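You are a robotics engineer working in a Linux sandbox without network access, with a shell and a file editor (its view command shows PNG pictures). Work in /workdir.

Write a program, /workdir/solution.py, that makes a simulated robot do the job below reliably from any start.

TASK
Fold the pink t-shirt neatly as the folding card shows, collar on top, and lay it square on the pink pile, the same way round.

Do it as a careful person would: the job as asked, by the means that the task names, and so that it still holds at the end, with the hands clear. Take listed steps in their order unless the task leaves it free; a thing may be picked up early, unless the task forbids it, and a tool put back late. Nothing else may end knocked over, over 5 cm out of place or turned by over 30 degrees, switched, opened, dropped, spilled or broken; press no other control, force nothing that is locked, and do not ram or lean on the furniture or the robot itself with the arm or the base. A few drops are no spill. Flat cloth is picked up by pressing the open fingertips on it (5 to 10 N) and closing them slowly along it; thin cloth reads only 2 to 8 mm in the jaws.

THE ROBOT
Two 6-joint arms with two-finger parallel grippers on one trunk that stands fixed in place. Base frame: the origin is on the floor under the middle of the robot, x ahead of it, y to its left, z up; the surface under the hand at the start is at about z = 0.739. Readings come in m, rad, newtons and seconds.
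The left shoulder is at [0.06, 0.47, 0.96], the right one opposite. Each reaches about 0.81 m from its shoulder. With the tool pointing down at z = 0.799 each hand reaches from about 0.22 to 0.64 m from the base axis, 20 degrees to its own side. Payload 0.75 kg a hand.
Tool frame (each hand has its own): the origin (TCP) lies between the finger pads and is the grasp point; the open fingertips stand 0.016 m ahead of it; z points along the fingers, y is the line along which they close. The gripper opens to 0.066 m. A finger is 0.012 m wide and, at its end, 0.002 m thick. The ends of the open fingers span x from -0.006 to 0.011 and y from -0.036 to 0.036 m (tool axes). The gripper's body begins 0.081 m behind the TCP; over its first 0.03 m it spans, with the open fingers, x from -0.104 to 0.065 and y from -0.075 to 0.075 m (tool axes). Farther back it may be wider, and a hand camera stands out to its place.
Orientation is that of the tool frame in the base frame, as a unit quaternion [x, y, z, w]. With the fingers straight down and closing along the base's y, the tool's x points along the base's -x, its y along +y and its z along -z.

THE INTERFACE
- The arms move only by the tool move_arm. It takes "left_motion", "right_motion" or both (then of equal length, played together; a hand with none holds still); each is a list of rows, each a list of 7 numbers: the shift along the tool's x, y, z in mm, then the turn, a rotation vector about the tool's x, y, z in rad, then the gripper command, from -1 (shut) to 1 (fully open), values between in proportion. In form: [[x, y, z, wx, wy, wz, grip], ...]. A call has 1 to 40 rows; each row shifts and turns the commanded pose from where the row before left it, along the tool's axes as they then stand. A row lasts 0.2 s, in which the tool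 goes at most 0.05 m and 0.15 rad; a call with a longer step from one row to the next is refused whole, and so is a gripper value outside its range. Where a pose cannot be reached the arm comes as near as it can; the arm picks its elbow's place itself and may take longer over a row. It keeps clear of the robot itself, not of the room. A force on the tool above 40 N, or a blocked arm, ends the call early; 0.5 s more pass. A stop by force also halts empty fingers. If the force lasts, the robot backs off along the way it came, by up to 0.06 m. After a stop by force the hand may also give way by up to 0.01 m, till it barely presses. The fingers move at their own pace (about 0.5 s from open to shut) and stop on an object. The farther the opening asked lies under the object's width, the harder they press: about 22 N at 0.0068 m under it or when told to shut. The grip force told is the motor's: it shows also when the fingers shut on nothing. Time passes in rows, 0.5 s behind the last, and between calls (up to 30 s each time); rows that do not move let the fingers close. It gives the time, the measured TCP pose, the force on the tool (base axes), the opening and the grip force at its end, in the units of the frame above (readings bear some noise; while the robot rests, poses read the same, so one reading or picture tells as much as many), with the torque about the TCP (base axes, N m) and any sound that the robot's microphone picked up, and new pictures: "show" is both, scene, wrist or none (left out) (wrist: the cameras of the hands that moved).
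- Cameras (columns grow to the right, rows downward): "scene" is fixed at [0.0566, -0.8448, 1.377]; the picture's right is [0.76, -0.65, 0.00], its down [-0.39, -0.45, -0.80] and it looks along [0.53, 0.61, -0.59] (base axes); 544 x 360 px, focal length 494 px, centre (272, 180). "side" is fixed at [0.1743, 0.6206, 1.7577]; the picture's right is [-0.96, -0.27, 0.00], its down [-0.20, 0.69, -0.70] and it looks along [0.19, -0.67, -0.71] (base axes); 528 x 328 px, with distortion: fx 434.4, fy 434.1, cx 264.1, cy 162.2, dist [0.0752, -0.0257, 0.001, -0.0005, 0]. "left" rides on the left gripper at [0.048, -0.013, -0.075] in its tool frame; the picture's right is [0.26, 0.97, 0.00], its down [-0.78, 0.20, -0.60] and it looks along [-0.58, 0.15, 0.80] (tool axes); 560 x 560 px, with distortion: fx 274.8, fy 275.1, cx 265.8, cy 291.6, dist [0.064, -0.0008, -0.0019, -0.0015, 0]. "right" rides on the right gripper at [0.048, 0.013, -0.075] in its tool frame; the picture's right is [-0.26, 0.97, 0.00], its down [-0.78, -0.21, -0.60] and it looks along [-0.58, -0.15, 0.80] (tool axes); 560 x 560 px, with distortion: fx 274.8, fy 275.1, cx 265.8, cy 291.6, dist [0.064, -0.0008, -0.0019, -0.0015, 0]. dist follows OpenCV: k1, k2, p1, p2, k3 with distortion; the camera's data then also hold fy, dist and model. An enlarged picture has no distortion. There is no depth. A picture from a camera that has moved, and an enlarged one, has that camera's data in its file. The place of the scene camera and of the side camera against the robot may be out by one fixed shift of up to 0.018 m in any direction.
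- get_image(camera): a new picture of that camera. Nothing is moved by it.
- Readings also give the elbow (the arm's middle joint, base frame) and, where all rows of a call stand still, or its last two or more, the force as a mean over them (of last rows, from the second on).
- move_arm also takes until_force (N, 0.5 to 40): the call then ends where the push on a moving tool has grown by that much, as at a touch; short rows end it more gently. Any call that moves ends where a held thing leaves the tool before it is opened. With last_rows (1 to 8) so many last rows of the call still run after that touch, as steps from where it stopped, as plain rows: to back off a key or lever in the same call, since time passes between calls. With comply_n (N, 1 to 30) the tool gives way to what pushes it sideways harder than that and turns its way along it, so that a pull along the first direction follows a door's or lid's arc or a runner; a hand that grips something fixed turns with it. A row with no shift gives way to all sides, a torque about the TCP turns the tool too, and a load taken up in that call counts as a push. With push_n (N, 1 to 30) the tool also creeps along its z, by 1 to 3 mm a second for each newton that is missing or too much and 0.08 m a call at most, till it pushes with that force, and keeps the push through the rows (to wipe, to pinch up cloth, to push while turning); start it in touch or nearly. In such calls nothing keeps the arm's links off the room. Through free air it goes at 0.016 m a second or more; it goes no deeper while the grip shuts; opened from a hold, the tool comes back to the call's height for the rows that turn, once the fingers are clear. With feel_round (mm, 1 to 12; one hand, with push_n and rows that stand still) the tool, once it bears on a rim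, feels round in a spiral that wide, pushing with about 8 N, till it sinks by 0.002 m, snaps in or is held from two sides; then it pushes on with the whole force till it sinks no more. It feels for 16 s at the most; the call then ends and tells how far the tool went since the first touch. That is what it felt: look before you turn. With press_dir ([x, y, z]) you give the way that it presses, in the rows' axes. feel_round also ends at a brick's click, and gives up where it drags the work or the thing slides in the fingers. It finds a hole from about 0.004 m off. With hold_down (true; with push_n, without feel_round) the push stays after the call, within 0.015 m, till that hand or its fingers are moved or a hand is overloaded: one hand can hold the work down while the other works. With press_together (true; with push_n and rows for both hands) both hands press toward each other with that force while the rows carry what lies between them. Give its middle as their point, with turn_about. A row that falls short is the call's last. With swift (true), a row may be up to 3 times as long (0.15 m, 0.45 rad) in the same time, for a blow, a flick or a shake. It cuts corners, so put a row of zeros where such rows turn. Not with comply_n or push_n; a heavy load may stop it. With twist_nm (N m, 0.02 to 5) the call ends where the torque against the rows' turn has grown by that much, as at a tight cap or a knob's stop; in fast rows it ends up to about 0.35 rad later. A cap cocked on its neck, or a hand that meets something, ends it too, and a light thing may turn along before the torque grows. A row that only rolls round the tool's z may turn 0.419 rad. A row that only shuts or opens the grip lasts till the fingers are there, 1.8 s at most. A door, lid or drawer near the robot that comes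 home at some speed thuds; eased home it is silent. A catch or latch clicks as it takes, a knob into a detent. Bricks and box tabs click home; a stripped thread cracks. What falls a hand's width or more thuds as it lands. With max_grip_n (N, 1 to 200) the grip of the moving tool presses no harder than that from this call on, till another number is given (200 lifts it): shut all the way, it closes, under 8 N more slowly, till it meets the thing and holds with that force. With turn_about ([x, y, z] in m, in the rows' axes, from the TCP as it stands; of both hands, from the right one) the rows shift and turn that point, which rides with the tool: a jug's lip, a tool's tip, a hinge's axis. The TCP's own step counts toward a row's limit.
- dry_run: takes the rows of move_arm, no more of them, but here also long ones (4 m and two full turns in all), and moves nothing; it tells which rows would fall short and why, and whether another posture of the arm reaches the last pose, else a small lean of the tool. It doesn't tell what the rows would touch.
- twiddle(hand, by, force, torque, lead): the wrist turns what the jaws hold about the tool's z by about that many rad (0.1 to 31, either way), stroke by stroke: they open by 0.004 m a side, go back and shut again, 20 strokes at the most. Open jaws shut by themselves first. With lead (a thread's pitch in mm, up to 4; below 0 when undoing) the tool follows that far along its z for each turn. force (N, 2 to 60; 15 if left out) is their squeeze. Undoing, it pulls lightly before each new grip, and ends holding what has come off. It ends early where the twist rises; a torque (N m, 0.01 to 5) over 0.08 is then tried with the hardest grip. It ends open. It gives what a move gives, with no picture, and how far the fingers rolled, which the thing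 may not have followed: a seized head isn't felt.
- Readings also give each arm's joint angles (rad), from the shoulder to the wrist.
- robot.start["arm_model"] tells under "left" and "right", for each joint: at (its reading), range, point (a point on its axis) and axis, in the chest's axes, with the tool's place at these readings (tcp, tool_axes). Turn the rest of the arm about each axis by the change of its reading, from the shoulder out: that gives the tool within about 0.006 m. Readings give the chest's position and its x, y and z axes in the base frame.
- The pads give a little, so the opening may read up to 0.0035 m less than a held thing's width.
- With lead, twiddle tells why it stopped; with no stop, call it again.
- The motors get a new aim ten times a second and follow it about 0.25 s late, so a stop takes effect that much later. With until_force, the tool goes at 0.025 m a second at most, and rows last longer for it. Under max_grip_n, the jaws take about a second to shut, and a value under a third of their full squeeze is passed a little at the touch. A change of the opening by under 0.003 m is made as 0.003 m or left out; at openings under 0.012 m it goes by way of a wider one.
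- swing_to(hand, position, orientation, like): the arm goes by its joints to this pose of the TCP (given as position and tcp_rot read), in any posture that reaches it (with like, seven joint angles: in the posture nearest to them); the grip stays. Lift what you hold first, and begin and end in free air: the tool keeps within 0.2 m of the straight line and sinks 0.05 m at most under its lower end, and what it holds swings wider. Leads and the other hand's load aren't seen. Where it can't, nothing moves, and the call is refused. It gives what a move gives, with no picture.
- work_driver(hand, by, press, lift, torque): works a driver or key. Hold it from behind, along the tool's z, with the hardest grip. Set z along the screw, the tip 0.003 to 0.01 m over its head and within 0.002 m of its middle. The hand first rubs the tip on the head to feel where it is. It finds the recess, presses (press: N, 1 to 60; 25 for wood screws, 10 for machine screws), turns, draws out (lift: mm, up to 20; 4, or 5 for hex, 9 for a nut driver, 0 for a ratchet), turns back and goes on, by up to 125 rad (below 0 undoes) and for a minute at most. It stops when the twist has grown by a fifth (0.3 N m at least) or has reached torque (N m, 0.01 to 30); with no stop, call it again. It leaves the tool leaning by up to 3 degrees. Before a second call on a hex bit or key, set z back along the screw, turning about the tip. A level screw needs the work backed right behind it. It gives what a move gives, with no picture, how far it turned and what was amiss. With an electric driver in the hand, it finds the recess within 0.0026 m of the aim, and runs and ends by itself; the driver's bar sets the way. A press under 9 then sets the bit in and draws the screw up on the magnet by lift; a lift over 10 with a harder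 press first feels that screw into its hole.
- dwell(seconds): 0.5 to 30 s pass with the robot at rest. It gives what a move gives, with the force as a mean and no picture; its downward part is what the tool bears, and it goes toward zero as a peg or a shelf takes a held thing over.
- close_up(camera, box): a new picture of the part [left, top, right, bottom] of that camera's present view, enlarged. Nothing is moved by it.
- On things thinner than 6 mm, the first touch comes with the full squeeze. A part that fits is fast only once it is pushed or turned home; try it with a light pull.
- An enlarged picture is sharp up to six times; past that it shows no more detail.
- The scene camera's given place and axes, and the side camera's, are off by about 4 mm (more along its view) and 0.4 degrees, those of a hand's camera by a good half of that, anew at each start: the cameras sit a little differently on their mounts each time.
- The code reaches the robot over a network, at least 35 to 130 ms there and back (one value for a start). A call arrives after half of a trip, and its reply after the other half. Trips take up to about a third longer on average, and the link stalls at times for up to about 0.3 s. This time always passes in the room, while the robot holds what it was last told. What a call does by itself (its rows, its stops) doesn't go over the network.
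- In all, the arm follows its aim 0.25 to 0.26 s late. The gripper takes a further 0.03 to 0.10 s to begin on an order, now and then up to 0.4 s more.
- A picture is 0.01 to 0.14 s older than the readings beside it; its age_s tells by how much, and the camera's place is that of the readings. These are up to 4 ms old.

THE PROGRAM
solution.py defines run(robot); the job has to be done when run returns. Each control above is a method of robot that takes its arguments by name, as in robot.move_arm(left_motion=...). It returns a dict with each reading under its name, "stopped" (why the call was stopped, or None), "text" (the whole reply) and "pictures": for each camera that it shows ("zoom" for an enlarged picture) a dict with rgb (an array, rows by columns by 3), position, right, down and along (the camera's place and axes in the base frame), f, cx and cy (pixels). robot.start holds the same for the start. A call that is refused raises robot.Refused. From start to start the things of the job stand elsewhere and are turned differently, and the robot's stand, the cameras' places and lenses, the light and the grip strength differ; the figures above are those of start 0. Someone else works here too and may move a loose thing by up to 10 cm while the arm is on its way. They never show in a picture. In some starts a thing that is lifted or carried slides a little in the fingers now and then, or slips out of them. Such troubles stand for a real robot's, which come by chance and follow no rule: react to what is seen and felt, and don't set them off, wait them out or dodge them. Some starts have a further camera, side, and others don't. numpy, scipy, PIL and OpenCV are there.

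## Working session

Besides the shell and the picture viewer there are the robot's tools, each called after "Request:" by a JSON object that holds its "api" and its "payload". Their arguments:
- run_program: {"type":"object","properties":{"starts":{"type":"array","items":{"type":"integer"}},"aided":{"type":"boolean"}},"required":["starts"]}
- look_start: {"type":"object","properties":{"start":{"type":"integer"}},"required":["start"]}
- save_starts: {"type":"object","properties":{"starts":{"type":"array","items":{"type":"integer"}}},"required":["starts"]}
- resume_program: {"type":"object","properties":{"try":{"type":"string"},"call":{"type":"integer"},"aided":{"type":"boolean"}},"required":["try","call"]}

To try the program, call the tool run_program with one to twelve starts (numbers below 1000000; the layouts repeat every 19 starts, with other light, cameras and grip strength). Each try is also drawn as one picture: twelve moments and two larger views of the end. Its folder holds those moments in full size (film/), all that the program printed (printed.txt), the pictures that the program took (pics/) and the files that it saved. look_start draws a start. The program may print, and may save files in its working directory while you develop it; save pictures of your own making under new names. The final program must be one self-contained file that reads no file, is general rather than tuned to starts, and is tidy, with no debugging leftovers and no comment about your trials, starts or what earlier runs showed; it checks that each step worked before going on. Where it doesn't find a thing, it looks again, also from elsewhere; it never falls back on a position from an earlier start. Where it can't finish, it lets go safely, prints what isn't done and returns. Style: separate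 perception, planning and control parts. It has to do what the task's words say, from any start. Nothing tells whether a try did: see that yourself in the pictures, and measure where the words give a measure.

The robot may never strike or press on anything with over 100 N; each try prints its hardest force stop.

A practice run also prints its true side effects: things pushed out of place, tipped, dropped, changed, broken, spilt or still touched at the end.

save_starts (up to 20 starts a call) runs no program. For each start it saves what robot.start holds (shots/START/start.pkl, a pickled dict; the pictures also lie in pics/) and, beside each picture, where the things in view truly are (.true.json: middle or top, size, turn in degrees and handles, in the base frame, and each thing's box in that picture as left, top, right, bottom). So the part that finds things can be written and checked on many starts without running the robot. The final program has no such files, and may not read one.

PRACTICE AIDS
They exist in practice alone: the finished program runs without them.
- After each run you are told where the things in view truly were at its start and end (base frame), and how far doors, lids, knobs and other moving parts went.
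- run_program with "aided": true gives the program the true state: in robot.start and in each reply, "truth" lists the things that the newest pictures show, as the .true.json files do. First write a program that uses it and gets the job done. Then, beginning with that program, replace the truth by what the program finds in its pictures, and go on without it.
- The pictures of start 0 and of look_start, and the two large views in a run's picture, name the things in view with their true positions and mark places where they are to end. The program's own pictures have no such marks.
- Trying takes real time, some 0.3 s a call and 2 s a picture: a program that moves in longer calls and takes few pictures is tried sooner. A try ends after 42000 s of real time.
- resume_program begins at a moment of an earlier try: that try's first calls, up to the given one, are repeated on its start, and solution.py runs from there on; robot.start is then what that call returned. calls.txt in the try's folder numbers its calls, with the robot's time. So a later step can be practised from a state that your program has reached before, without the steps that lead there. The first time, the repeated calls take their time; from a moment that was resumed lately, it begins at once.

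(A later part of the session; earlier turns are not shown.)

View /tmp/m.png

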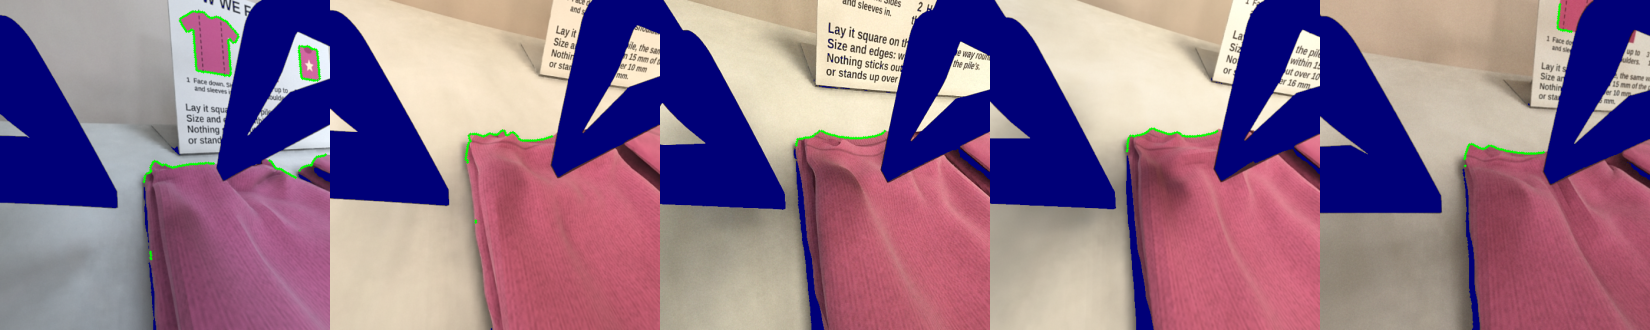

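```bash
cd /workdir/dev && ls && wc -l src/*.py && cat src/a_geometry.py src/b_perception.py
```

```text
build.sh
cal.pkl
cal.py
common8.py
devlog.py
e1.py
e2.py
e3.py
e4.py
e5.py
e6.py
e7.py
e8.py
fake.py
fake_hooks.py
geo.py
hooks.py
kin.py
lib0.py
m.py
mm.py
mont.py
pile0.py
pile1.py
queue.txt
sol.py
src
src_v8
state.py
state_0.pkl
state_11.pkl
state_6.pkl
state_8.pkl
surv.py
  220 src/a_geometry.py
  325 src/b_perception.py
  149 src/c_planning.py
  148 src/d_control.py
  329 src/e_task.py
 1171 total
"""Fold a t-shirt as the folding card shows and lay it square on its pile."""
import re
from collections import namedtuple
from contextlib import suppress
from functools import cached_property

import cv2
import numpy as np
from scipy import ndimage
from scipy.optimize import least_squares
from scipy.spatial.transform import Rotation

HANDS = ("left", "right")
SIDE = {"left": 1, "right": -1}
UP = np.array([0.0, 0.0, 1.0])
FINGERS_DOWN = np.diag([-1.0, 1.0, -1.0])
TIP = np.array([0.0025, 0.0, 0.016])  # middle of the fingertips in the tool frame
FULL_OPENING = 0.066
NOMINAL_TABLE = 0.74


class Trouble(Exception):
    """A step did not work."""


class Slip(Trouble):
    """The cloth has left a hand that was meant to hold it."""


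# ----------------------------------------------------------------------------------------------
# Geometry
# ----------------------------------------------------------------------------------------------

Pose = namedtuple("Pose", "p R")


def unit(v):
    v = np.asarray(v, float)
    return v / np.linalg.norm(v)


def turn(rotvec):
    return cv2.Rodrigues(np.asarray(rotvec, float))[0]


def rotvec(matrix):
    return Rotation.from_matrix(matrix).as_rotvec()


def heading(angle):
    return np.array([np.cos(angle), np.sin(angle), 0.0])


def bearing(v):
    return np.arctan2(v[1], v[0])


def wrap(angle):
    return (angle + np.pi) % (2 * np.pi) - np.pi


def tool_axes(yaw, lean=0.0, toward=0.0):
    """Fingers down, turned by yaw, then leaned so that they point toward a bearing."""
    return turn(np.cross(heading(toward), UP) * lean) @ turn(UP * yaw) @ FINGERS_DOWN


def between(a, b, t):
    return Pose(a.p + (b.p - a.p) * t, turn(rotvec(b.R @ a.R.T) * t) @ a.R)


def steps_between(a, b, shift, angle):
    """How many steps of at most this shift and angle lead from one pose to another."""
    return int(max(np.linalg.norm(b.p - a.p) / shift, np.linalg.norm(rotvec(b.R @ a.R.T)) / angle)) + 1


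def shifted(pose, by):
    return Pose(pose.p + by, pose.R)


class Frame(namedtuple("Frame", "origin yaw")):
    """A level frame on a garment: u runs toward its collar, v to the left."""

    def to_base(self, u, v, height=0.0):
        return self.origin + self.direction(u, v) + np.multiply.outer(height, UP)

    def direction(self, u, v):
        return (np.multiply.outer(u, heading(self.yaw))
                + np.multiply.outer(v, heading(self.yaw + np.pi / 2)))

    def to_local(self, points):
        return ((points - self.origin) @ turn(UP * self.yaw))[..., :2]

    def moved(self, u, v, angle=0.0):
        return Frame(self.to_base(u, v), self.yaw + angle)


def outline_distance(points, polygon):
    """Distance of each point outside a clockwise polygon, and the outward normal there."""
    side = np.roll(polygon, -1, axis=0) - polygon
    offset = points[:, None] - polygon
    along = np.clip((offset * side).sum(-1) / (side * side).sum(-1), 0, 1)
    gap = np.linalg.norm(offset - along[..., None] * side, axis=-1)
    rows, nearest = np.arange(len(points)), gap.argmin(1)
    normal = (side[:, ::-1] * [-1, 1] / np.linalg.norm(side, axis=1)[:, None])[nearest]
    angles = np.arctan2(offset[..., 1], offset[..., 0])
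    inside = np.abs(wrap(np.roll(angles, -1, axis=1) - angles).sum(1)) > np.pi
    return gap[rows, nearest] * np.where(inside, -1, 1), normal


def clipped(polygon, normal, limit):
    """The part of a polygon that reaches no farther than a limit along a normal."""
    beyond, corners = polygon @ normal - limit, []
    for a, b, at_a, at_b in zip(polygon, np.roll(polygon, -1, axis=0), beyond, np.roll(beyond, -1)):
        if at_a < 0:
            corners.append(a)
        if (at_a < 0) != (at_b < 0):
            corners.append(a + (b - a) * at_a / (at_a - at_b))
    return np.array(corners)


class ArmModel:
    """An arm as its motors read it, and the errors that set the true hand apart from that.

    errors: joint offsets (6), sag of four joints under weight (4), shift of the base (3),
    shift and turn of the hand camera on its mount (6).
    """

    ERROR_SPREAD = np.r_[0.02, 0.015, 0.02, 0.06, 0.04, 0.06, 0.008, 0.012, 0.03, 0.02,
                         [0.004] * 3, [0.002] * 3, [0.005] * 3]
    REACH = 0.585  # from the shoulder to the wrist, with the elbow still a little bent
    HAND = 0.216  # from the wrist to the fingertips
    STAND = 0.255  # the gripper's body has to stay this far ahead to clear the robot's stand

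    def __init__(self, start, hand):
        model, chest = start["arm_model"][hand], np.array(start["chest position"])
        self.used = [i for i, axis in enumerate(model["axis"]) if np.linalg.norm(axis) > 0.5]
        self.home = np.array(model["at"])[self.used]
        self.limits = np.array(model["range"])[self.used]
        self.points = np.array(model["point"])[self.used] + chest
        self.axes = [unit(model["axis"][i]) for i in self.used]
        self.tool = Pose(model["tcp"] + chest, turn(rotvec(np.array(model["tool_axes"]).T)))
        self.shoulder = self.points[1]
        self.errors = np.zeros(len(self.ERROR_SPREAD))

    def forward(self, q):
        """The TCP's pose at these joint angles, and its Jacobian."""
        R, t, points, axes = np.eye(3), np.zeros(3), [], []
        for point, axis, angle in zip(self.points, self.axes, q - self.home):
            points.append(R @ point + t)
            axes.append(R @ axis)
            joint = turn(axis * angle)
            R, t = R @ joint, t + R @ (point - joint @ point)
        pose = Pose(R @ self.tool.p + t, R @ self.tool.R)
        return pose, np.vstack([np.cross(axes, pose.p - np.array(points)).T, np.transpose(axes)])

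    def true_forward(self, q):
        """The TCP's true pose, its Jacobian, and how the errors move the hand camera about it."""
        levers = self.forward(q)[1][2, 1:5]
        offsets = self.errors[:6] + np.r_[0, self.errors[6:10] * levers, 0]
        pose, jacobian = self.forward(q + offsets)
        by_errors = np.hstack([jacobian, jacobian[:, 1:5] * levers, np.eye(6, 3),
                               np.kron(np.eye(2), pose.R)])
        return shifted(pose, self.errors[10:13]), jacobian, by_errors

    def corrected(self, q, read):
        """Where a pose that rides on the hand truly is, given where it is read."""
        nominal, true = self.forward(q)[0], self.true_forward(q)[0]
        R = true.R @ nominal.R.T
        return Pose(true.p + R @ (read.p - nominal.p), R @ read.R)

    def corrected_camera(self, q, read):
        tool = self.forward(q)[0]
        R = turn(tool.R @ self.errors[16:])
        place = tool.p + tool.R @ self.errors[13:16] + R @ (read.p - tool.p)
        return self.corrected(q, Pose(place, R @ read.R))

    def stretch(self, tip):
        """How far the wrist is beyond the arm's reach with the fingertips at a pose."""
        return np.linalg.norm(tip.p - self.HAND * tip.R[:, 2] - self.shoulder) - self.REACH

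    def crowding(self, tip):
        """How far the gripper's body is too near the stand."""
        return self.STAND - (tip.p - 0.14 * tip.R[:, 2])[0]

    def strain(self, tip):
        return max(self.stretch(tip), self.crowding(tip), 0.0)

    def leaned(self, tip):
        """A fingertip pose, leaned about the closing line as far as it takes to reach it."""
        return min((Pose(tip.p, tip.R @ turn([0, lean, 0]))
                    for lean in sorted(np.linspace(-0.8, 0.8, 81), key=abs)), key=self.strain)

    def within_reach(self, tip):
        """A fingertip pose, leaned as far as it takes to clear the stand and to reach it."""
        for _ in range(3):
            tip = Pose(tip.p, turn([0, np.clip(self.crowding(tip) / 0.14, 0, 0.3), 0]) @ tip.R)
            if self.stretch(tip) > 0:
                way, fingers = tip.p - self.shoulder, tip.R[:, 2]
                far = np.linalg.norm(way)
                allowed = (far ** 2 + self.HAND ** 2 - self.REACH ** 2) / (2 * far * self.HAND)
                lean = np.arccos(fingers @ way / far) - np.arccos(min(allowed, 0.97))
                tip = Pose(tip.p, turn(unit(np.cross(fingers, way)) * lean) @ tip.R)
        return tip

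    def solve(self, tip, q):
        """Joint angles near q that truly bring the fingertips to a pose; its place comes first."""
        low, high = self.limits.T + [[0.015], [-0.015]]
        weight = np.array([1, 1, 1, 0.03, 0.03, 0.03])
        for _ in range(40):
            tool, jacobian, _ = self.true_forward(q)
            miss = np.r_[tip.p - tool.p - tool.R @ TIP, rotvec(tip.R @ tool.R.T)] * weight
            jacobian[:3] += np.cross(jacobian[3:].T, tool.R @ TIP).T
            jacobian *= weight[:, None]
            for _ in range(2):
                step = jacobian.T @ np.linalg.solve(jacobian @ jacobian.T + 1e-5 * np.eye(6), miss)
                jacobian[:, ((q <= low) & (step < 0)) | ((q >= high) & (step > 0))] = 0
            if np.abs(step).max() < 1e-4:
                break
            q = np.clip(q + step * min(1, 0.15 / np.abs(step).max()), low, high)
        return q
# ----------------------------------------------------------------------------------------------
# Perception
# ----------------------------------------------------------------------------------------------

def mirrored(half):
    """An outline in metres from its left half in millimetres."""
    half = np.array(half) / 1000
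    return np.vstack([half, half[::-1] * [1, -1]])


# Outlines as (toward the collar, to the left): spread, from the hem; folded, from the middle.
PATTERN = mirrored([(0, 150.5), (231, 151), (217, 187), (297, 236), (306, 230), (334, 183),
                    (358, 136), (385, 68), (399, 50), (390, 33), (385, 12)])
PACKET = mirrored([(-103, 83), (70, 85), (97, 48), (89, 30), (86, 10)])
PILE = clipped(PACKET, (-1, 0), 0.091)
NECK = 0.385  # from the hem to the back of the neck
FOLD = 0.085  # from the middle line to a side fold
MIDDLE = 0.30  # from the hem to the middle of the folded shirt
STAR = -0.034  # from that middle to the star on the chest
CLOTH = 0.003  # height of the spread shirt's outline over the table
LAYER = 0.021  # height of a folded shirt


class View:
    """A picture with its camera. q holds the joint angles if the camera rides on a hand."""

    def __init__(self, camera, picture, q=None):
        self.camera, self.q, self.rgb = camera, q, np.asarray(picture["rgb"], np.uint8)
        axes = np.column_stack([picture["right"], picture["down"], picture["along"]])
        self.pose = self.read = Pose(np.array(picture["position"], float), turn(rotvec(axes)))
        self.matrix = np.array([[picture["f"], 0, picture["cx"] - 0.5],
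                                [0, picture.get("fy", picture["f"]), picture["cy"] - 0.5],
                                [0, 0, 1]])
        self.dist = np.array(picture.get("dist", np.zeros(5)), float)

    def project(self, points):
        x, y, z = np.moveaxis((points - self.pose.p) @ self.pose.R, -1, 0)
        x, y = x / np.maximum(z, 1e-3), y / np.maximum(z, 1e-3)
        k1, k2, p1, p2, k3 = self.dist
        r2 = x * x + y * y
        gain = 1 + r2 * (k1 + r2 * (k2 + r2 * k3))
        bent = np.stack([x * gain + 2 * p1 * x * y + p2 * (r2 + 2 * x * x),
                         y * gain + p1 * (r2 + 2 * y * y) + 2 * p2 * x * y], -1)
        pixels = bent * np.diag(self.matrix)[:2] + self.matrix[:2, 2]
        return np.where(((z > 0.01) & (r2 < 2.5))[..., None], pixels, -1000.0)

    def rays(self, pixels):
        """Directions in the camera's axes, one unit long along its view."""
        if len(pixels) == 0:
            return np.zeros((0, 3))
        flat = cv2.undistortPoints(np.asarray(pixels, float)[:, None], self.matrix, self.dist)
        return np.column_stack([flat[:, 0], np.ones(len(flat))])

    def on_plane(self, rays, z):
        """Where rays meet a level plane, and how far along the view that is."""
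        rays = rays @ self.pose.R.T
        depth = (z - self.pose.p[2]) / np.minimum(rays[:, 2], -0.05)
        return self.pose.p + depth[:, None] * rays, depth

    def sample(self, image, points):
        """An image of this view read at a grid of points; zero outside the picture."""
        pixels = self.project(points).astype(np.float32)
        return cv2.remap(image, pixels[..., 0], pixels[..., 1], cv2.INTER_LINEAR)

    @cached_property
    def smooth(self):
        return cv2.GaussianBlur(self.rgb.astype(np.float32), (0, 0), 1.0)

    @cached_property
    def pink(self):
        red, green, blue = np.moveaxis(self.smooth, -1, 0)
        tint = ((red + blue) / 2 - green) / (red + green + blue + 40)
        return ndimage.binary_opening((tint > 0.065) & (red > green + 25), iterations=1)

    @cached_property
    def dark(self):
        """The robot's own black parts."""
        level = np.median(self.smooth[self.pink, 0]) if self.pink.any() else 150
        return (self.smooth.max(-1) < 0.55 * level) & ~self.pink

    @cached_property
    def cloth(self):
        """Pink cloth with the prints on it."""
        return ndimage.binary_fill_holes(self.pink) & ~self.dark

    @cached_property
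    def evidence(self):
        """1 on cloth, -1 where there is none, 0 where the robot hides the view."""
        hidden = ndimage.binary_dilation(self.dark, iterations=3)
        return (np.where(self.cloth, 1, -1) * ~hidden).astype(np.float32)

    @cached_property
    def edge_rays(self):
        """Rays through the line where cloth meets a bright background."""
        outlines = cv2.findContours(self.cloth.astype(np.uint8), cv2.RETR_EXTERNAL,
                                    cv2.CHAIN_APPROX_NONE)[0]
        outlines = [outline[::3, 0] for outline in outlines if len(outline) > 80]
        if not outlines:
            return np.zeros((0, 3))
        pixels = np.vstack(outlines)
        hidden = ndimage.binary_dilation(self.dark, iterations=6, border_value=1)
        pixels = pixels[~hidden[pixels[:, 1], pixels[:, 0]]]
        slope = np.gradient(cv2.GaussianBlur(self.cloth.astype(np.float32), (0, 0), 2))
        normal = -np.column_stack([s[pixels[:, 1], pixels[:, 0]] for s in slope[::-1]])
        normal /= np.linalg.norm(normal, axis=1)[:, None] + 1e-9
        steps = np.arange(-4, 4.1, 0.5)
        across = pixels[:, None] + steps[:, None] * normal[:, None]
        green = ndimage.map_coordinates(self.smooth[..., 1], [across[..., 1], across[..., 0]],
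                                        order=1)
        rise = np.maximum(np.diff(green, axis=1), 0) ** 2
        offset = rise @ (steps[1:] - 0.25) / (rise.sum(1) + 1e-9)
        return self.rays((pixels + offset[:, None] * normal)[green[:, -1] > 1.3 * green[:, 0]])


class Chart:
    """A grid of places on a level plane; rows run along the frame's u, columns along its v."""

    def __init__(self, frame, u_range, v_range, cell):
        self.frame, self.cell = frame, cell
        self.u, self.v = np.arange(*u_range, cell), np.arange(*v_range, cell)

    def points(self, height=0.0):
        return self.frame.to_base(*np.meshgrid(self.u, self.v, indexing="ij"), height)

    def cloth(self, views, height=0.0):
        """How far the views agree on cloth (1) or on none (-1) at each place."""
        votes = np.array([view.sample(view.evidence, self.points(height)) for view in views])
        return votes.sum(0) / (np.abs(votes).sum(0) + 0.2)


def table_chart(z):
    return Chart(Frame(UP * z, 0.0), (0.0, 0.95), (-0.85, 0.7), 0.005)


def match_outline(chart, cloth, polygon, yaws):
    """The frame in which a polygon covers the cloth best, and how well (1 is perfect)."""
    middle = (polygon.min(0) + polygon.max(0)) / 2
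    radius = int(np.linalg.norm(polygon - middle, axis=1).max() / chart.cell) + 8
    best = (-np.inf, None)
    for yaw in yaws:
        corners = (polygon - middle) @ turn(UP * yaw)[:2, :2].T / chart.cell + radius
        inside = cv2.fillPoly(np.zeros((2 * radius + 1,) * 2, np.float32),
                              [np.round(corners[:, ::-1]).astype(np.int32)], 1)
        rim = cv2.dilate(inside, cv2.getStructuringElement(cv2.MORPH_ELLIPSE, (13, 13))) - inside
        score = cv2.filter2D(cloth, -1, (inside / inside.sum() - rim / rim.sum()) / 2,
                             borderType=cv2.BORDER_CONSTANT)
        row, column = np.unravel_index(score.argmax(), score.shape)
        if score[row, column] > best[0]:
            found = chart.frame.moved(chart.u[row], chart.v[column], yaw).moved(*-middle)
            best = (score[row, column], found)
    return best[::-1]


def find_flat_shirt(views, table):
    """The frame of the spread shirt, with its origin in the middle of the hem, or None."""
    chart = table_chart(table)
    frame, score = match_outline(chart, chart.cloth(views), PATTERN,
                                 np.radians(np.arange(-180, 180, 4)))
    return frame if score > 0.35 else None


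class Calibration:
    """Finds the errors of the arms and cameras from views of the spread shirt."""

    FIXED_SPREAD = np.array([0.012] * 3 + [0.008] * 3)
    PLAY = np.array([0.001] * 3 + [0.003] * 3)
    SHIRT_SPREAD = np.array([0.1, 0.1, 0.02, 0.5])

    def __init__(self, models):
        self.models = models
        self.fixed = {"scene": np.zeros(6), "side": np.zeros(6)}

    def place(self, view):
        """Give a view its camera's true pose."""
        if view.camera in self.models:
            view.pose = self.models[view.camera].corrected_camera(view.q, view.read)
        else:
            error = self.fixed[view.camera]
            view.pose = Pose(view.read.p + error[:3], turn(error[3:]) @ view.read.R)
        return view

    def fit(self, views, shirt):
        """Adjust all errors together; returns the shirt's frame and the share of edges that fit."""
        unknowns = {name: (model.errors, model.ERROR_SPREAD) for name, model in self.models.items()}
        unknowns.update({name: (error, self.FIXED_SPREAD) for name, error in self.fixed.items()})
        unknowns.update({view: (np.zeros(6), self.PLAY) for view in views})
        unknowns["shirt"] = (np.zeros(4), self.SHIRT_SPREAD)
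        ends = np.cumsum([len(value) for value, _ in unknowns.values()])
        index = {key: np.arange(end - len(unknowns[key][0]), end) for key, end in zip(unknowns, ends)}
        prior = np.concatenate([spread for _, spread in unknowns.values()]) ** -2.0
        move = unknowns["shirt"][0]
        for scale in np.r_[np.geomspace(0.03, 0.001, 16), [0.001] * 3]:
            frame = Frame(shirt.origin + move[:3], shirt.yaw + move[3])
            normal = np.diag(prior)
            slope = prior * np.concatenate([value for value, _ in unknowns.values()])
            misses = []
            for view in views:
                miss, noise, jacobian = self._linearise(view, unknowns[view][0], frame)
                weight = (1 + (miss / (2 * scale)) ** 2) ** -2 / (noise ** 2 + 4 * scale ** 2)
                used = np.concatenate([index[view.camera], index[view], index["shirt"]])
                normal[np.ix_(used, used)] += jacobian.T @ (jacobian * weight[:, None])
                slope[used] += jacobian.T @ (miss * weight)
                misses.append(np.abs(miss))
            step = np.linalg.solve(normal, -slope)
            for key, (value, _) in unknowns.items():
                value += step[index[key]]
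        for view in views:
            self.place(view)
        misses = np.concatenate(misses)
        return frame, (misses < 0.003).sum() / max((misses < 0.02).sum(), 500)

    def _linearise(self, view, play, frame):
        """How far a view's edges miss the pattern, and how each unknown changes that."""
        self.place(view)
        pivot, by_errors = view.pose.p, np.eye(6)
        if view.camera in self.models:
            (pivot, _), _, by_errors = self.models[view.camera].true_forward(view.q)
        R = turn(play[3:])
        view.pose = Pose(pivot + play[:3] + R @ (view.pose.p - pivot), R @ view.pose.R)
        points, depth = view.on_plane(view.edge_rays, frame.origin[2] + CLOTH)
        miss, outward = outline_distance(frame.to_local(points), PATTERN)
        outward, sight = frame.direction(*outward.T), points - view.pose.p
        outward[:, 2] = -(outward * sight).sum(1) / np.minimum(sight[:, 2], -0.01)
        by_camera = np.hstack([outward, np.cross(points - pivot, outward)])
        by_shirt = -np.column_stack([outward, np.cross(points - frame.origin, outward)[:, 2]])
        noise = 3 * depth / view.matrix[0, 0] * np.linalg.norm(outward, axis=1)
        return miss, noise, np.hstack([by_camera @ by_errors, by_camera, by_shirt])


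def fit_outline(views, frame, polygon, height, reach=0.02, keep=None):
    """Slide a polygon onto the edges seen; returns its frame and the share of edges that fit."""
    points, trust = [], []
    for view in views:
        points.append(view.on_plane(view.edge_rays, frame.origin[2] + height)[0])
        sight = points[-1] - view.pose.p
        trust.append((sight[:, 2] / np.linalg.norm(sight, axis=1)) ** 2)
    points, trust = np.vstack(points), np.concatenate(trust)
    if keep:
        kept = keep(*frame.to_local(points).T)
        points, trust = points[kept], trust[kept]
    if len(points) < 20:
        return frame, 0.0
    pivot = np.median(frame.to_local(points), axis=0)
    frame, polygon = frame.moved(*pivot), polygon - pivot
    for scale in np.geomspace(reach, 0.002, 12):
        local = frame.to_local(points)
        miss, outward = outline_distance(local, polygon)
        weight = trust * (1 + (miss / (2 * scale)) ** 2) ** -2
        jacobian = np.column_stack([outward, local[:, 0] * outward[:, 1] - local[:, 1] * outward[:, 0]])
        normal = jacobian.T @ (jacobian * weight[:, None]) + np.diag([1, 1, 0.02])
        frame = frame.moved(*np.linalg.solve(normal, jacobian.T @ (miss * weight)))
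    return frame.moved(*-pivot), (np.abs(miss) < 0.005).sum() / max((np.abs(miss) < 0.03).sum(), 40)




def refind(views, frame, polygon, height):
    """A garment's frame and fit near where it was, or else wherever it now lies best."""
    chart = Chart(frame, (-0.25, 0.55), (-0.4, 0.4), 0.004)
    moved, _ = match_outline(chart, chart.cloth(views, height), polygon, np.radians(np.arange(-30, 31, 3)))
    near, far = (fit_outline(views, guess, polygon, height) for guess in (frame, moved))
    plausible = np.linalg.norm(far[0].origin - frame.origin) < 0.13
    return far if plausible and far[1] > near[1] + 0.1 else near


def misfit(views, frame, polygon, height, ignore=None):
    """How far the cloth sticks out of an outline, and how far it falls short of it."""
    chart = Chart(frame, *np.column_stack([polygon.min(0) - 0.08, polygon.max(0) + 0.08]), 0.002)
    points, cloth = chart.points(height), chart.cloth(views, height)
    beyond = outline_distance(frame.to_local(points).reshape(-1, 2), polygon)[0].reshape(cloth.shape)
    if ignore is not None:
        cloth[(np.abs(ignore.to_local(points)) < [0.125, 0.125]).all(-1)] = 0
    patches = ndimage.label(ndimage.binary_opening(cloth > 0.5, iterations=2))[0]
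    own = np.isin(patches, patches[(beyond < -0.02) & (patches > 0)])
    bare = ndimage.binary_opening(cloth < -0.5, iterations=4)
    bare = ndimage.binary_propagation(bare & (beyond > 0), mask=bare)
    if not own.any():
        return np.inf, np.inf
    return beyond[own].max(), -beyond[bare].min(initial=0.0)


def find_star(view, frame, height):
    """The frame of the star on a folded shirt, along the point nearest to a guess, or None."""
    chart = Chart(frame, (-0.11, 0.11), (-0.11, 0.11), 0.001)
    prints = view.sample((view.cloth & ~view.pink).astype(np.float32), chart.points(height)) > 0.5
    depth, patches = ndimage.distance_transform_edt(prints) * chart.cell, ndimage.label(prints)[0]
    if depth.max() < 0.009:
        return None
    rows, columns = np.nonzero(patches == patches.flat[depth.argmax()])
    spots = chart.u[rows] + 1j * chart.v[columns]
    middle = spots.mean()
    return frame.moved(middle.real, middle.imag, np.angle(((spots - middle) ** 5).sum()) / 5)


def spot_piles(views, shirt):
    """The likeliest places of a pile beside the spread shirt, best first."""
    chart = table_chart(shirt.origin[2])
    cloth = chart.cloth(views, 1.5 * LAYER)
    beyond = outline_distance(shirt.to_local(chart.points()).reshape(-1, 2), PATTERN)[0]
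    cloth[beyond.reshape(cloth.shape) < 0.03] = 0
    for _ in range(2):
        place, score = match_outline(chart, cloth, PILE, np.radians(np.arange(-45, 45, 5)))
        if score < 0.4:
            return
        yield place
        cloth[np.linalg.norm(place.to_local(chart.points()), axis=-1) < 0.1] = -1


def read_pile(view, guess):
    """The frame of a pile's top, seen from above a guess at its foot, or None."""
    chart = Chart(guess, (-0.22, 0.22), (-0.22, 0.22), 0.004)
    cloth = chart.cloth([view], 1.5 * LAYER)
    foot, _ = match_outline(chart, cloth, PILE, np.radians(np.arange(-90, 90, 4)))
    star = find_star(view, foot, 1.5 * LAYER)
    if star is None:
        return None
    collar = bearing(foot.origin - star.origin) - guess.yaw
    foot, _ = match_outline(chart, cloth, PILE, collar + np.radians(np.arange(-30, 31, 2)))
    fits = []
    for height in LAYER * np.arange(1, 6):  # the higher the pile, the larger it looks
        top, share = fit_outline([view], Frame(foot.origin + UP * height, foot.yaw), PILE, -LAYER / 2, 0.01)
        edges = top.to_local(view.on_plane(view.edge_rays, top.origin[2] - LAYER / 2)[0])
        fits.append((np.minimum(np.abs(outline_distance(edges, PILE)[0]), 0.01).sum(), share, top))
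    _, share, top = min(fits, key=lambda fit: fit[0])
    return top if share > 0.5 else None
```

```bash
cd /workdir/dev && cat src/c_planning.py src/d_control.py
```

```text
# ----------------------------------------------------------------------------------------------
# Planning
# ----------------------------------------------------------------------------------------------

# Left hand's place and yaw in degrees, and the spot of the shirt that it points at; mirrored for the right.
SURVEY = [((0.30, 0.16, 1.05), -20, (0.22, 0.00)), ((0.42, 0.20, 1.02), 25, (0.25, 0.05)),
          ((0.30, 0.26, 0.95), -60, (0.20, 0.05)), ((0.27, 0.14, 0.93), -10, (0.10, 0.05)),
          ((0.44, 0.24, 0.92), -85, (0.28, 0.10)), ((0.40, 0.14, 0.93), -20, (0.33, 0.03))]
ACROSS = 0.06  # how far past the robot's middle an upright hand reaches with ease
HEM_LINE = 0.287  # how far ahead the hem has to lie to be pinched from the robot's side
TOWING = np.radians(55)  # how far a side is swung up while the shirt is towed by it


def aimed(place, yaw, target):
    """The fingertips at a place, pointing at a target."""
    sight = unit(target - place)
    return Pose(np.array(place, float), tool_axes(yaw, min(np.arccos(-sight[2]), 0.8), bearing(sight)))


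def survey_poses(shirt):
    offset = np.clip((shirt.to_base(0.2, 0) - [0.44, 0, 0]) * [0.7, 0.5, 0], [-0.01, -0.06, 0], 0.06)
    return [{name: aimed(place * np.array([1, SIDE[name], 1]) + offset, np.radians(yaw) * SIDE[name],
                         shirt.to_base(u, v * SIDE[name])) for name in HANDS}
            for place, yaw, (u, v) in SURVEY]


def overview_poses(middle):
    """Both hands over the work, with their cameras looking inward."""
    above = np.array([min(middle.origin[0], 0.46), np.clip(middle.origin[1], -0.02, 0.04),
                      middle.origin[2] + 0.27])
    return {name: aimed(above + [0, 0.16 * SIDE[name], 0], -1.75 * SIDE[name],
                        middle.to_base(0, 0.07 * SIDE[name])) for name in HANDS}


def plan_view_pose(name, frame):
    """One hand with its camera straight over a folded shirt."""
    level = Frame(frame.origin, np.clip(wrap(frame.yaw), -0.6, 0.6))
    return aimed(level.to_base(0.035, 0, 0.235), level.yaw - 0.26 * SIDE[name], level.to_base(-0.065, 0))


def rest_pose(name, table):
    return Pose(np.array([0.33, 0.2 * SIDE[name], table + 0.27]), FINGERS_DOWN)


def jaw_yaw(across, near=0.0):
    """The yaw nearest to another at which the fingers close along a direction."""
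    return near + wrap(2 * (bearing(across) - np.pi / 2 - near)) / 2


class Pinch:
    """One hand's way to pinch up an edge of a garment.

    The outer fingertip lands on the table just beyond the edge and the inner one on the cloth; the
    tool is tilted so that both touch. The inner one then stays while the outer one scoops the edge
    up. edge and outward are given in the garment's frame.
    """

    GAP = 0.009

    def __init__(self, edge, outward, bite, thickness, yaw=0.0, lean=0.0):
        self.edge, self.outward, self.yaw, self.lean = np.array(edge), unit(outward), yaw, lean
        self.opening = bite + self.GAP
        self.tilt = np.arcsin(thickness / self.opening)
        self.held = self.edge - bite * self.outward

    def pose(self, model, frame):
        """The open fingertips' pose on the cloth."""
        outward = frame.direction(*self.outward)
        across = UP * np.sin(self.tilt) - outward * np.cos(self.tilt)
        place = frame.to_base(*self.edge) + outward * self.GAP + across * self.opening / 2
        axes = tool_axes(jaw_yaw(outward, self.yaw), self.tilt, bearing(-outward))
        return model.leaned(Pose(place, axes @ turn([0, self.lean, 0])))

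    def stroke(self, frame):
        """How the hand moves while it shuts."""
        return (-(self.opening / 2 - 0.003) * frame.direction(*self.outward)
                - UP * np.sin(self.tilt) * self.opening / 2)


def side_pinches(near):
    """The near hand takes the cuff; the other reaches across for the side seam by the hem."""
    side, far = SIDE[near], HANDS[near == "left"]
    return {near: Pinch((0.284, 0.228 * side), (-0.52, 0.85 * side), 0.016, 0.002),
            far: Pinch((0.025, 0.1505 * side), (0, side), 0.020, 0.0015)}


def hem_pinches():
    return {name: Pinch((0, 0.066 * side), (-0.94, 0.34 * side), 0.022, 0.005, side * np.pi / 2, 0.26)
            for name, side in SIDE.items()}


def towed(shirt, y):
    """Where a sideways pull that brings the hem to y leaves the shirt.

    Limp cloth follows only a little turn and forward shift for each length that it is pulled.
    """
    way = abs(y - shirt.origin[1])
    yaw = shirt.yaw - np.clip(shirt.yaw, -2 * way, 2 * way)
    x = shirt.origin[0] + np.clip(HEM_LINE - shirt.origin[0], -0.1 * way, 0.15 * way)
    return Frame(np.array([x, y, shirt.origin[2]]), yaw)


def side_arc(shirt, held, phase):
    """Where a held spot of a side goes as that side swings over by an angle, never taut."""
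    u, v = held
    hinge = FOLD + 0.006  # the bend takes up some cloth
    radius = abs(v) - hinge
    return shirt.to_base(u, np.sign(v) * (hinge + radius * np.cos(phase)),
                         0.011 + 0.75 * radius * np.sin(phase))


def side_swing(start, shirt, held, axes, phases):
    """Fingertip poses from where a hand is, along a side's arc, to new tool axes."""
    off, end = start.p - side_arc(shirt, held, phases[0]), Pose(start.p, axes)
    return [Pose(side_arc(shirt, held, phase) + off * max(0, 1 - 2 * t), between(start, end, t).R)
            for phase, t in zip(phases, np.linspace(0, 1, len(phases)))][1:]


def beside(pile, side, table, nearest):
    """Where the packet lies, face down, to be turned over onto the pile like a page.

    It stays on the table (x over nearest) and hardly farther back than the pile, clear of the card.
    """
    def depth(frame):
        return frame.to_base(*PACKET.T)[:, 0]

    def cost(place):
        outside = max(nearest - depth(place).min(), depth(place).max() - depth(pile).max() - 0.025, 0)
        return 20 * outside + abs(place.yaw - pile.yaw)

    foot = np.r_[pile.origin[:2], table]
    return min((Frame(foot, pile.yaw + off).moved(0, side * (0.2 + 0.07 * abs(off)))
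                for off in np.linspace(-0.8, 0.8, 81)), key=cost)


def page_turn(start, pile, side, table):
    """Fingertip poses that stand the packet up against the pile and draw it over on top."""
    lifted = start.p + UP * 0.025
    upright, landed = pile.to_base(0, 0.12 * side), pile.to_base(0, -0.068 * side, 0.018)
    square = Pose(start.p, tool_axes(pile.yaw))
    path = []
    for t in np.linspace(0, 1, 20):
        place = (1 - t) ** 2 * lifted + 2 * t * (1 - t) * upright + t ** 2 * landed
        place[2] = np.interp(t, [0, 0.35, 0.8, 1], [lifted[2], table + 0.11, landed[2] + 0.05, landed[2]])
        lean = np.cross(pile.direction(0, side), UP) * np.interp(t, [0.3, 1], [0, 0.5])
        path.append(Pose(place, turn(lean) @ between(start, square, min(1, 2 * t)).R))
    return path
# ----------------------------------------------------------------------------------------------
# Control
# ----------------------------------------------------------------------------------------------

class Hand:
    """Turns true fingertip poses into commands for one arm, leading its joints by their friction."""

    FRICTION_LEAD = np.array([0.002, 0.009, 0.009, 0.004, 0.002, 0.005])

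    def __init__(self, name, start):
        self.name, self.model = name, ArmModel(start, name)
        self.update(start)
        self.opening = self.read_opening
        self.restart()

    def update(self, reply):
        self.q = np.array(reply[f"{self.name}_joint angles"])[self.model.used]
        self.read = Pose(np.array(reply[f"{self.name}_position"]),
                         Rotation.from_quat(reply[f"{self.name}_tcp_rot"]).as_matrix())
        self.force = np.array(reply[f"{self.name}_contact_force"])
        self.read_opening = reply[f"{self.name}_opening"]

    def restart(self):
        """Take up from where the hand is."""
        self.command, self.aim, self.aim_q = self.read, self.tip, self.q
        self.lead, self.trim = np.zeros(6), np.zeros(3)

    @property
    def tip(self):
        tool = self.model.corrected(self.q, self.read)
        return shifted(tool, tool.R @ TIP)

    @property
    def holds(self):
        return self.opening == 0 and self.read_opening > 0.0004

    def command_for(self, aim):
        """The next pose to command; the tool leans outward where the arm is too short."""
        self.trim = self.trim * np.exp(-np.linalg.norm(aim.p - self.aim.p) / 0.08)
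        q = self.model.solve(self.model.within_reach(shifted(aim, self.trim)), self.aim_q)
        self.lead = np.clip(self.lead + (q - self.aim_q) / 0.004, -1, 1)
        self.aim, self.aim_q = aim, q
        return self.model.forward(q + self.lead * self.FRICTION_LEAD)[0]

    def row(self, command, opening):
        row = [*(self.command.R.T @ (command.p - self.command.p) * 1000),
               *rotvec(self.command.R.T @ command.R),
               np.clip(2 * opening / FULL_OPENING - 1, -1, 1)]
        self.command, self.opening = command, opening
        return [float(value) for value in row]


class Rig:
    """Both arms and the cameras."""

    def __init__(self, robot):
        self.robot = robot
        self.hands = {name: Hand(name, robot.start) for name in HANDS}
        self.models = {name: hand.model for name, hand in self.hands.items()}
        self.calibration = Calibration(self.models)

    def views(self, reply):
        return [self.calibration.place(View(name, picture, self.hands[name].q if name in HANDS else None))
                for name, picture in (reply.get("pictures") or {}).items()]

    def look(self, *cameras):
        return [view for camera in cameras for view in self.views(self.robot.get_image(camera=camera))]

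    def follow(self, paths, openings=None):
        """Play equally long lists of fingertip poses, while the jaws go evenly to new openings."""
        hands, openings = [self.hands[name] for name in paths], openings or {}
        holding = [hand for hand in hands if hand.holds and not openings.get(hand.name)]
        count = len(paths[hands[0].name])
        grips = [np.linspace(hand.opening, openings.get(hand.name, hand.opening), count + 1)[1:]
                 for hand in hands]
        done = 0
        while done < count:
            rows, reached = [], []
            for i in range(done, count):
                legs = [(hand.command, hand.command_for(paths[hand.name][i])) for hand in hands]
                parts = max(steps_between(*leg, 0.048, 0.145) for leg in legs)
                for part in range(1, parts + 1):
                    rows.append([hand.row(between(*leg, part / parts), grip[i])
                                 for hand, leg, grip in zip(hands, legs, grips)])
                    reached.append(i)
            stopped_in = self._play(hands, rows)
            if not all(hand.holds for hand in holding):
                raise Slip("the cloth slipped out of the fingers")
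            done = count if stopped_in is None else max(reached[stopped_in], done + 1)

    def _play(self, hands, rows):
        """Send rows; returns the row in which a change of the grip ended them, or None."""
        for first in range(0, len(rows), 40):
            reply = self.robot.move_arm(**{f"{hand.name}_motion": list(motion) for hand, motion
                                           in zip(hands, zip(*rows[first:first + 40]))})
            stop = reply["stopped"]
            for hand in self.hands.values():
                hand.update(reply)
            for hand in hands:
                if stop or f"{hand.name} hand out of reach" in reply["text"]:
                    hand.restart()
            if stop and "left the tool" not in stop:
                raise Trouble(f"the arm was stopped ({stop})")
            if stop:
                row = re.search(r"row (\d+)", stop)
                return min(first + (int(row[1]) if row else 40), len(rows)) - 1
        return None

    def glide(self, goals, openings=None, step=0.035, rows=1):
        """Go straight to a pose with each of the hands named."""
        starts = {name: self.hands[name].aim for name in goals}
        rows = max(rows, *(steps_between(starts[name], goals[name], step, 0.12) for name in goals))
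        self.follow({name: [between(starts[name], goal, (i + 1) / rows) for i in range(rows)]
                     for name, goal in goals.items()}, openings)

    def shift(self, shifts, openings=None, step=0.035, rows=1):
        self.glide({name: shifted(self.hands[name].aim, by) for name, by in shifts.items()},
                   openings, step, rows)

    def stay(self, names, openings=None, rows=1):
        self.shift(dict.fromkeys(names, 0.0), openings, rows=rows)

    def settle(self, names, tolerance=0.002, axes=(1, 1, 1)):
        """Trim the commands until the fingertips are where they are aimed."""
        for _ in range(2):
            misses = {name: (self.hands[name].aim.p - self.hands[name].tip.p) * axes for name in names}
            off = [name for name in names if np.linalg.norm(misses[name]) > tolerance]
            if not off:
                return
            for name in off:
                self.hands[name].trim += np.clip(0.8 * misses[name], -0.015, 0.015)
            self.stay(off)

    def press(self, names, force):
        """Sink from just over a surface until the fingertips bear on it with about this force."""
        for _ in range(8):
            shifts = {}
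            for name in names:
                hand = self.hands[name]
                missing = force - hand.force[2]
                if missing > 1.5:
                    reach = np.linalg.norm((hand.aim.p - hand.model.shoulder)[:2])
                    shifts[name] = -UP * np.clip(missing * 0.002 * reach ** 2, 0.001, 0.004)
            if not shifts:
                return
            self.shift(shifts)
```

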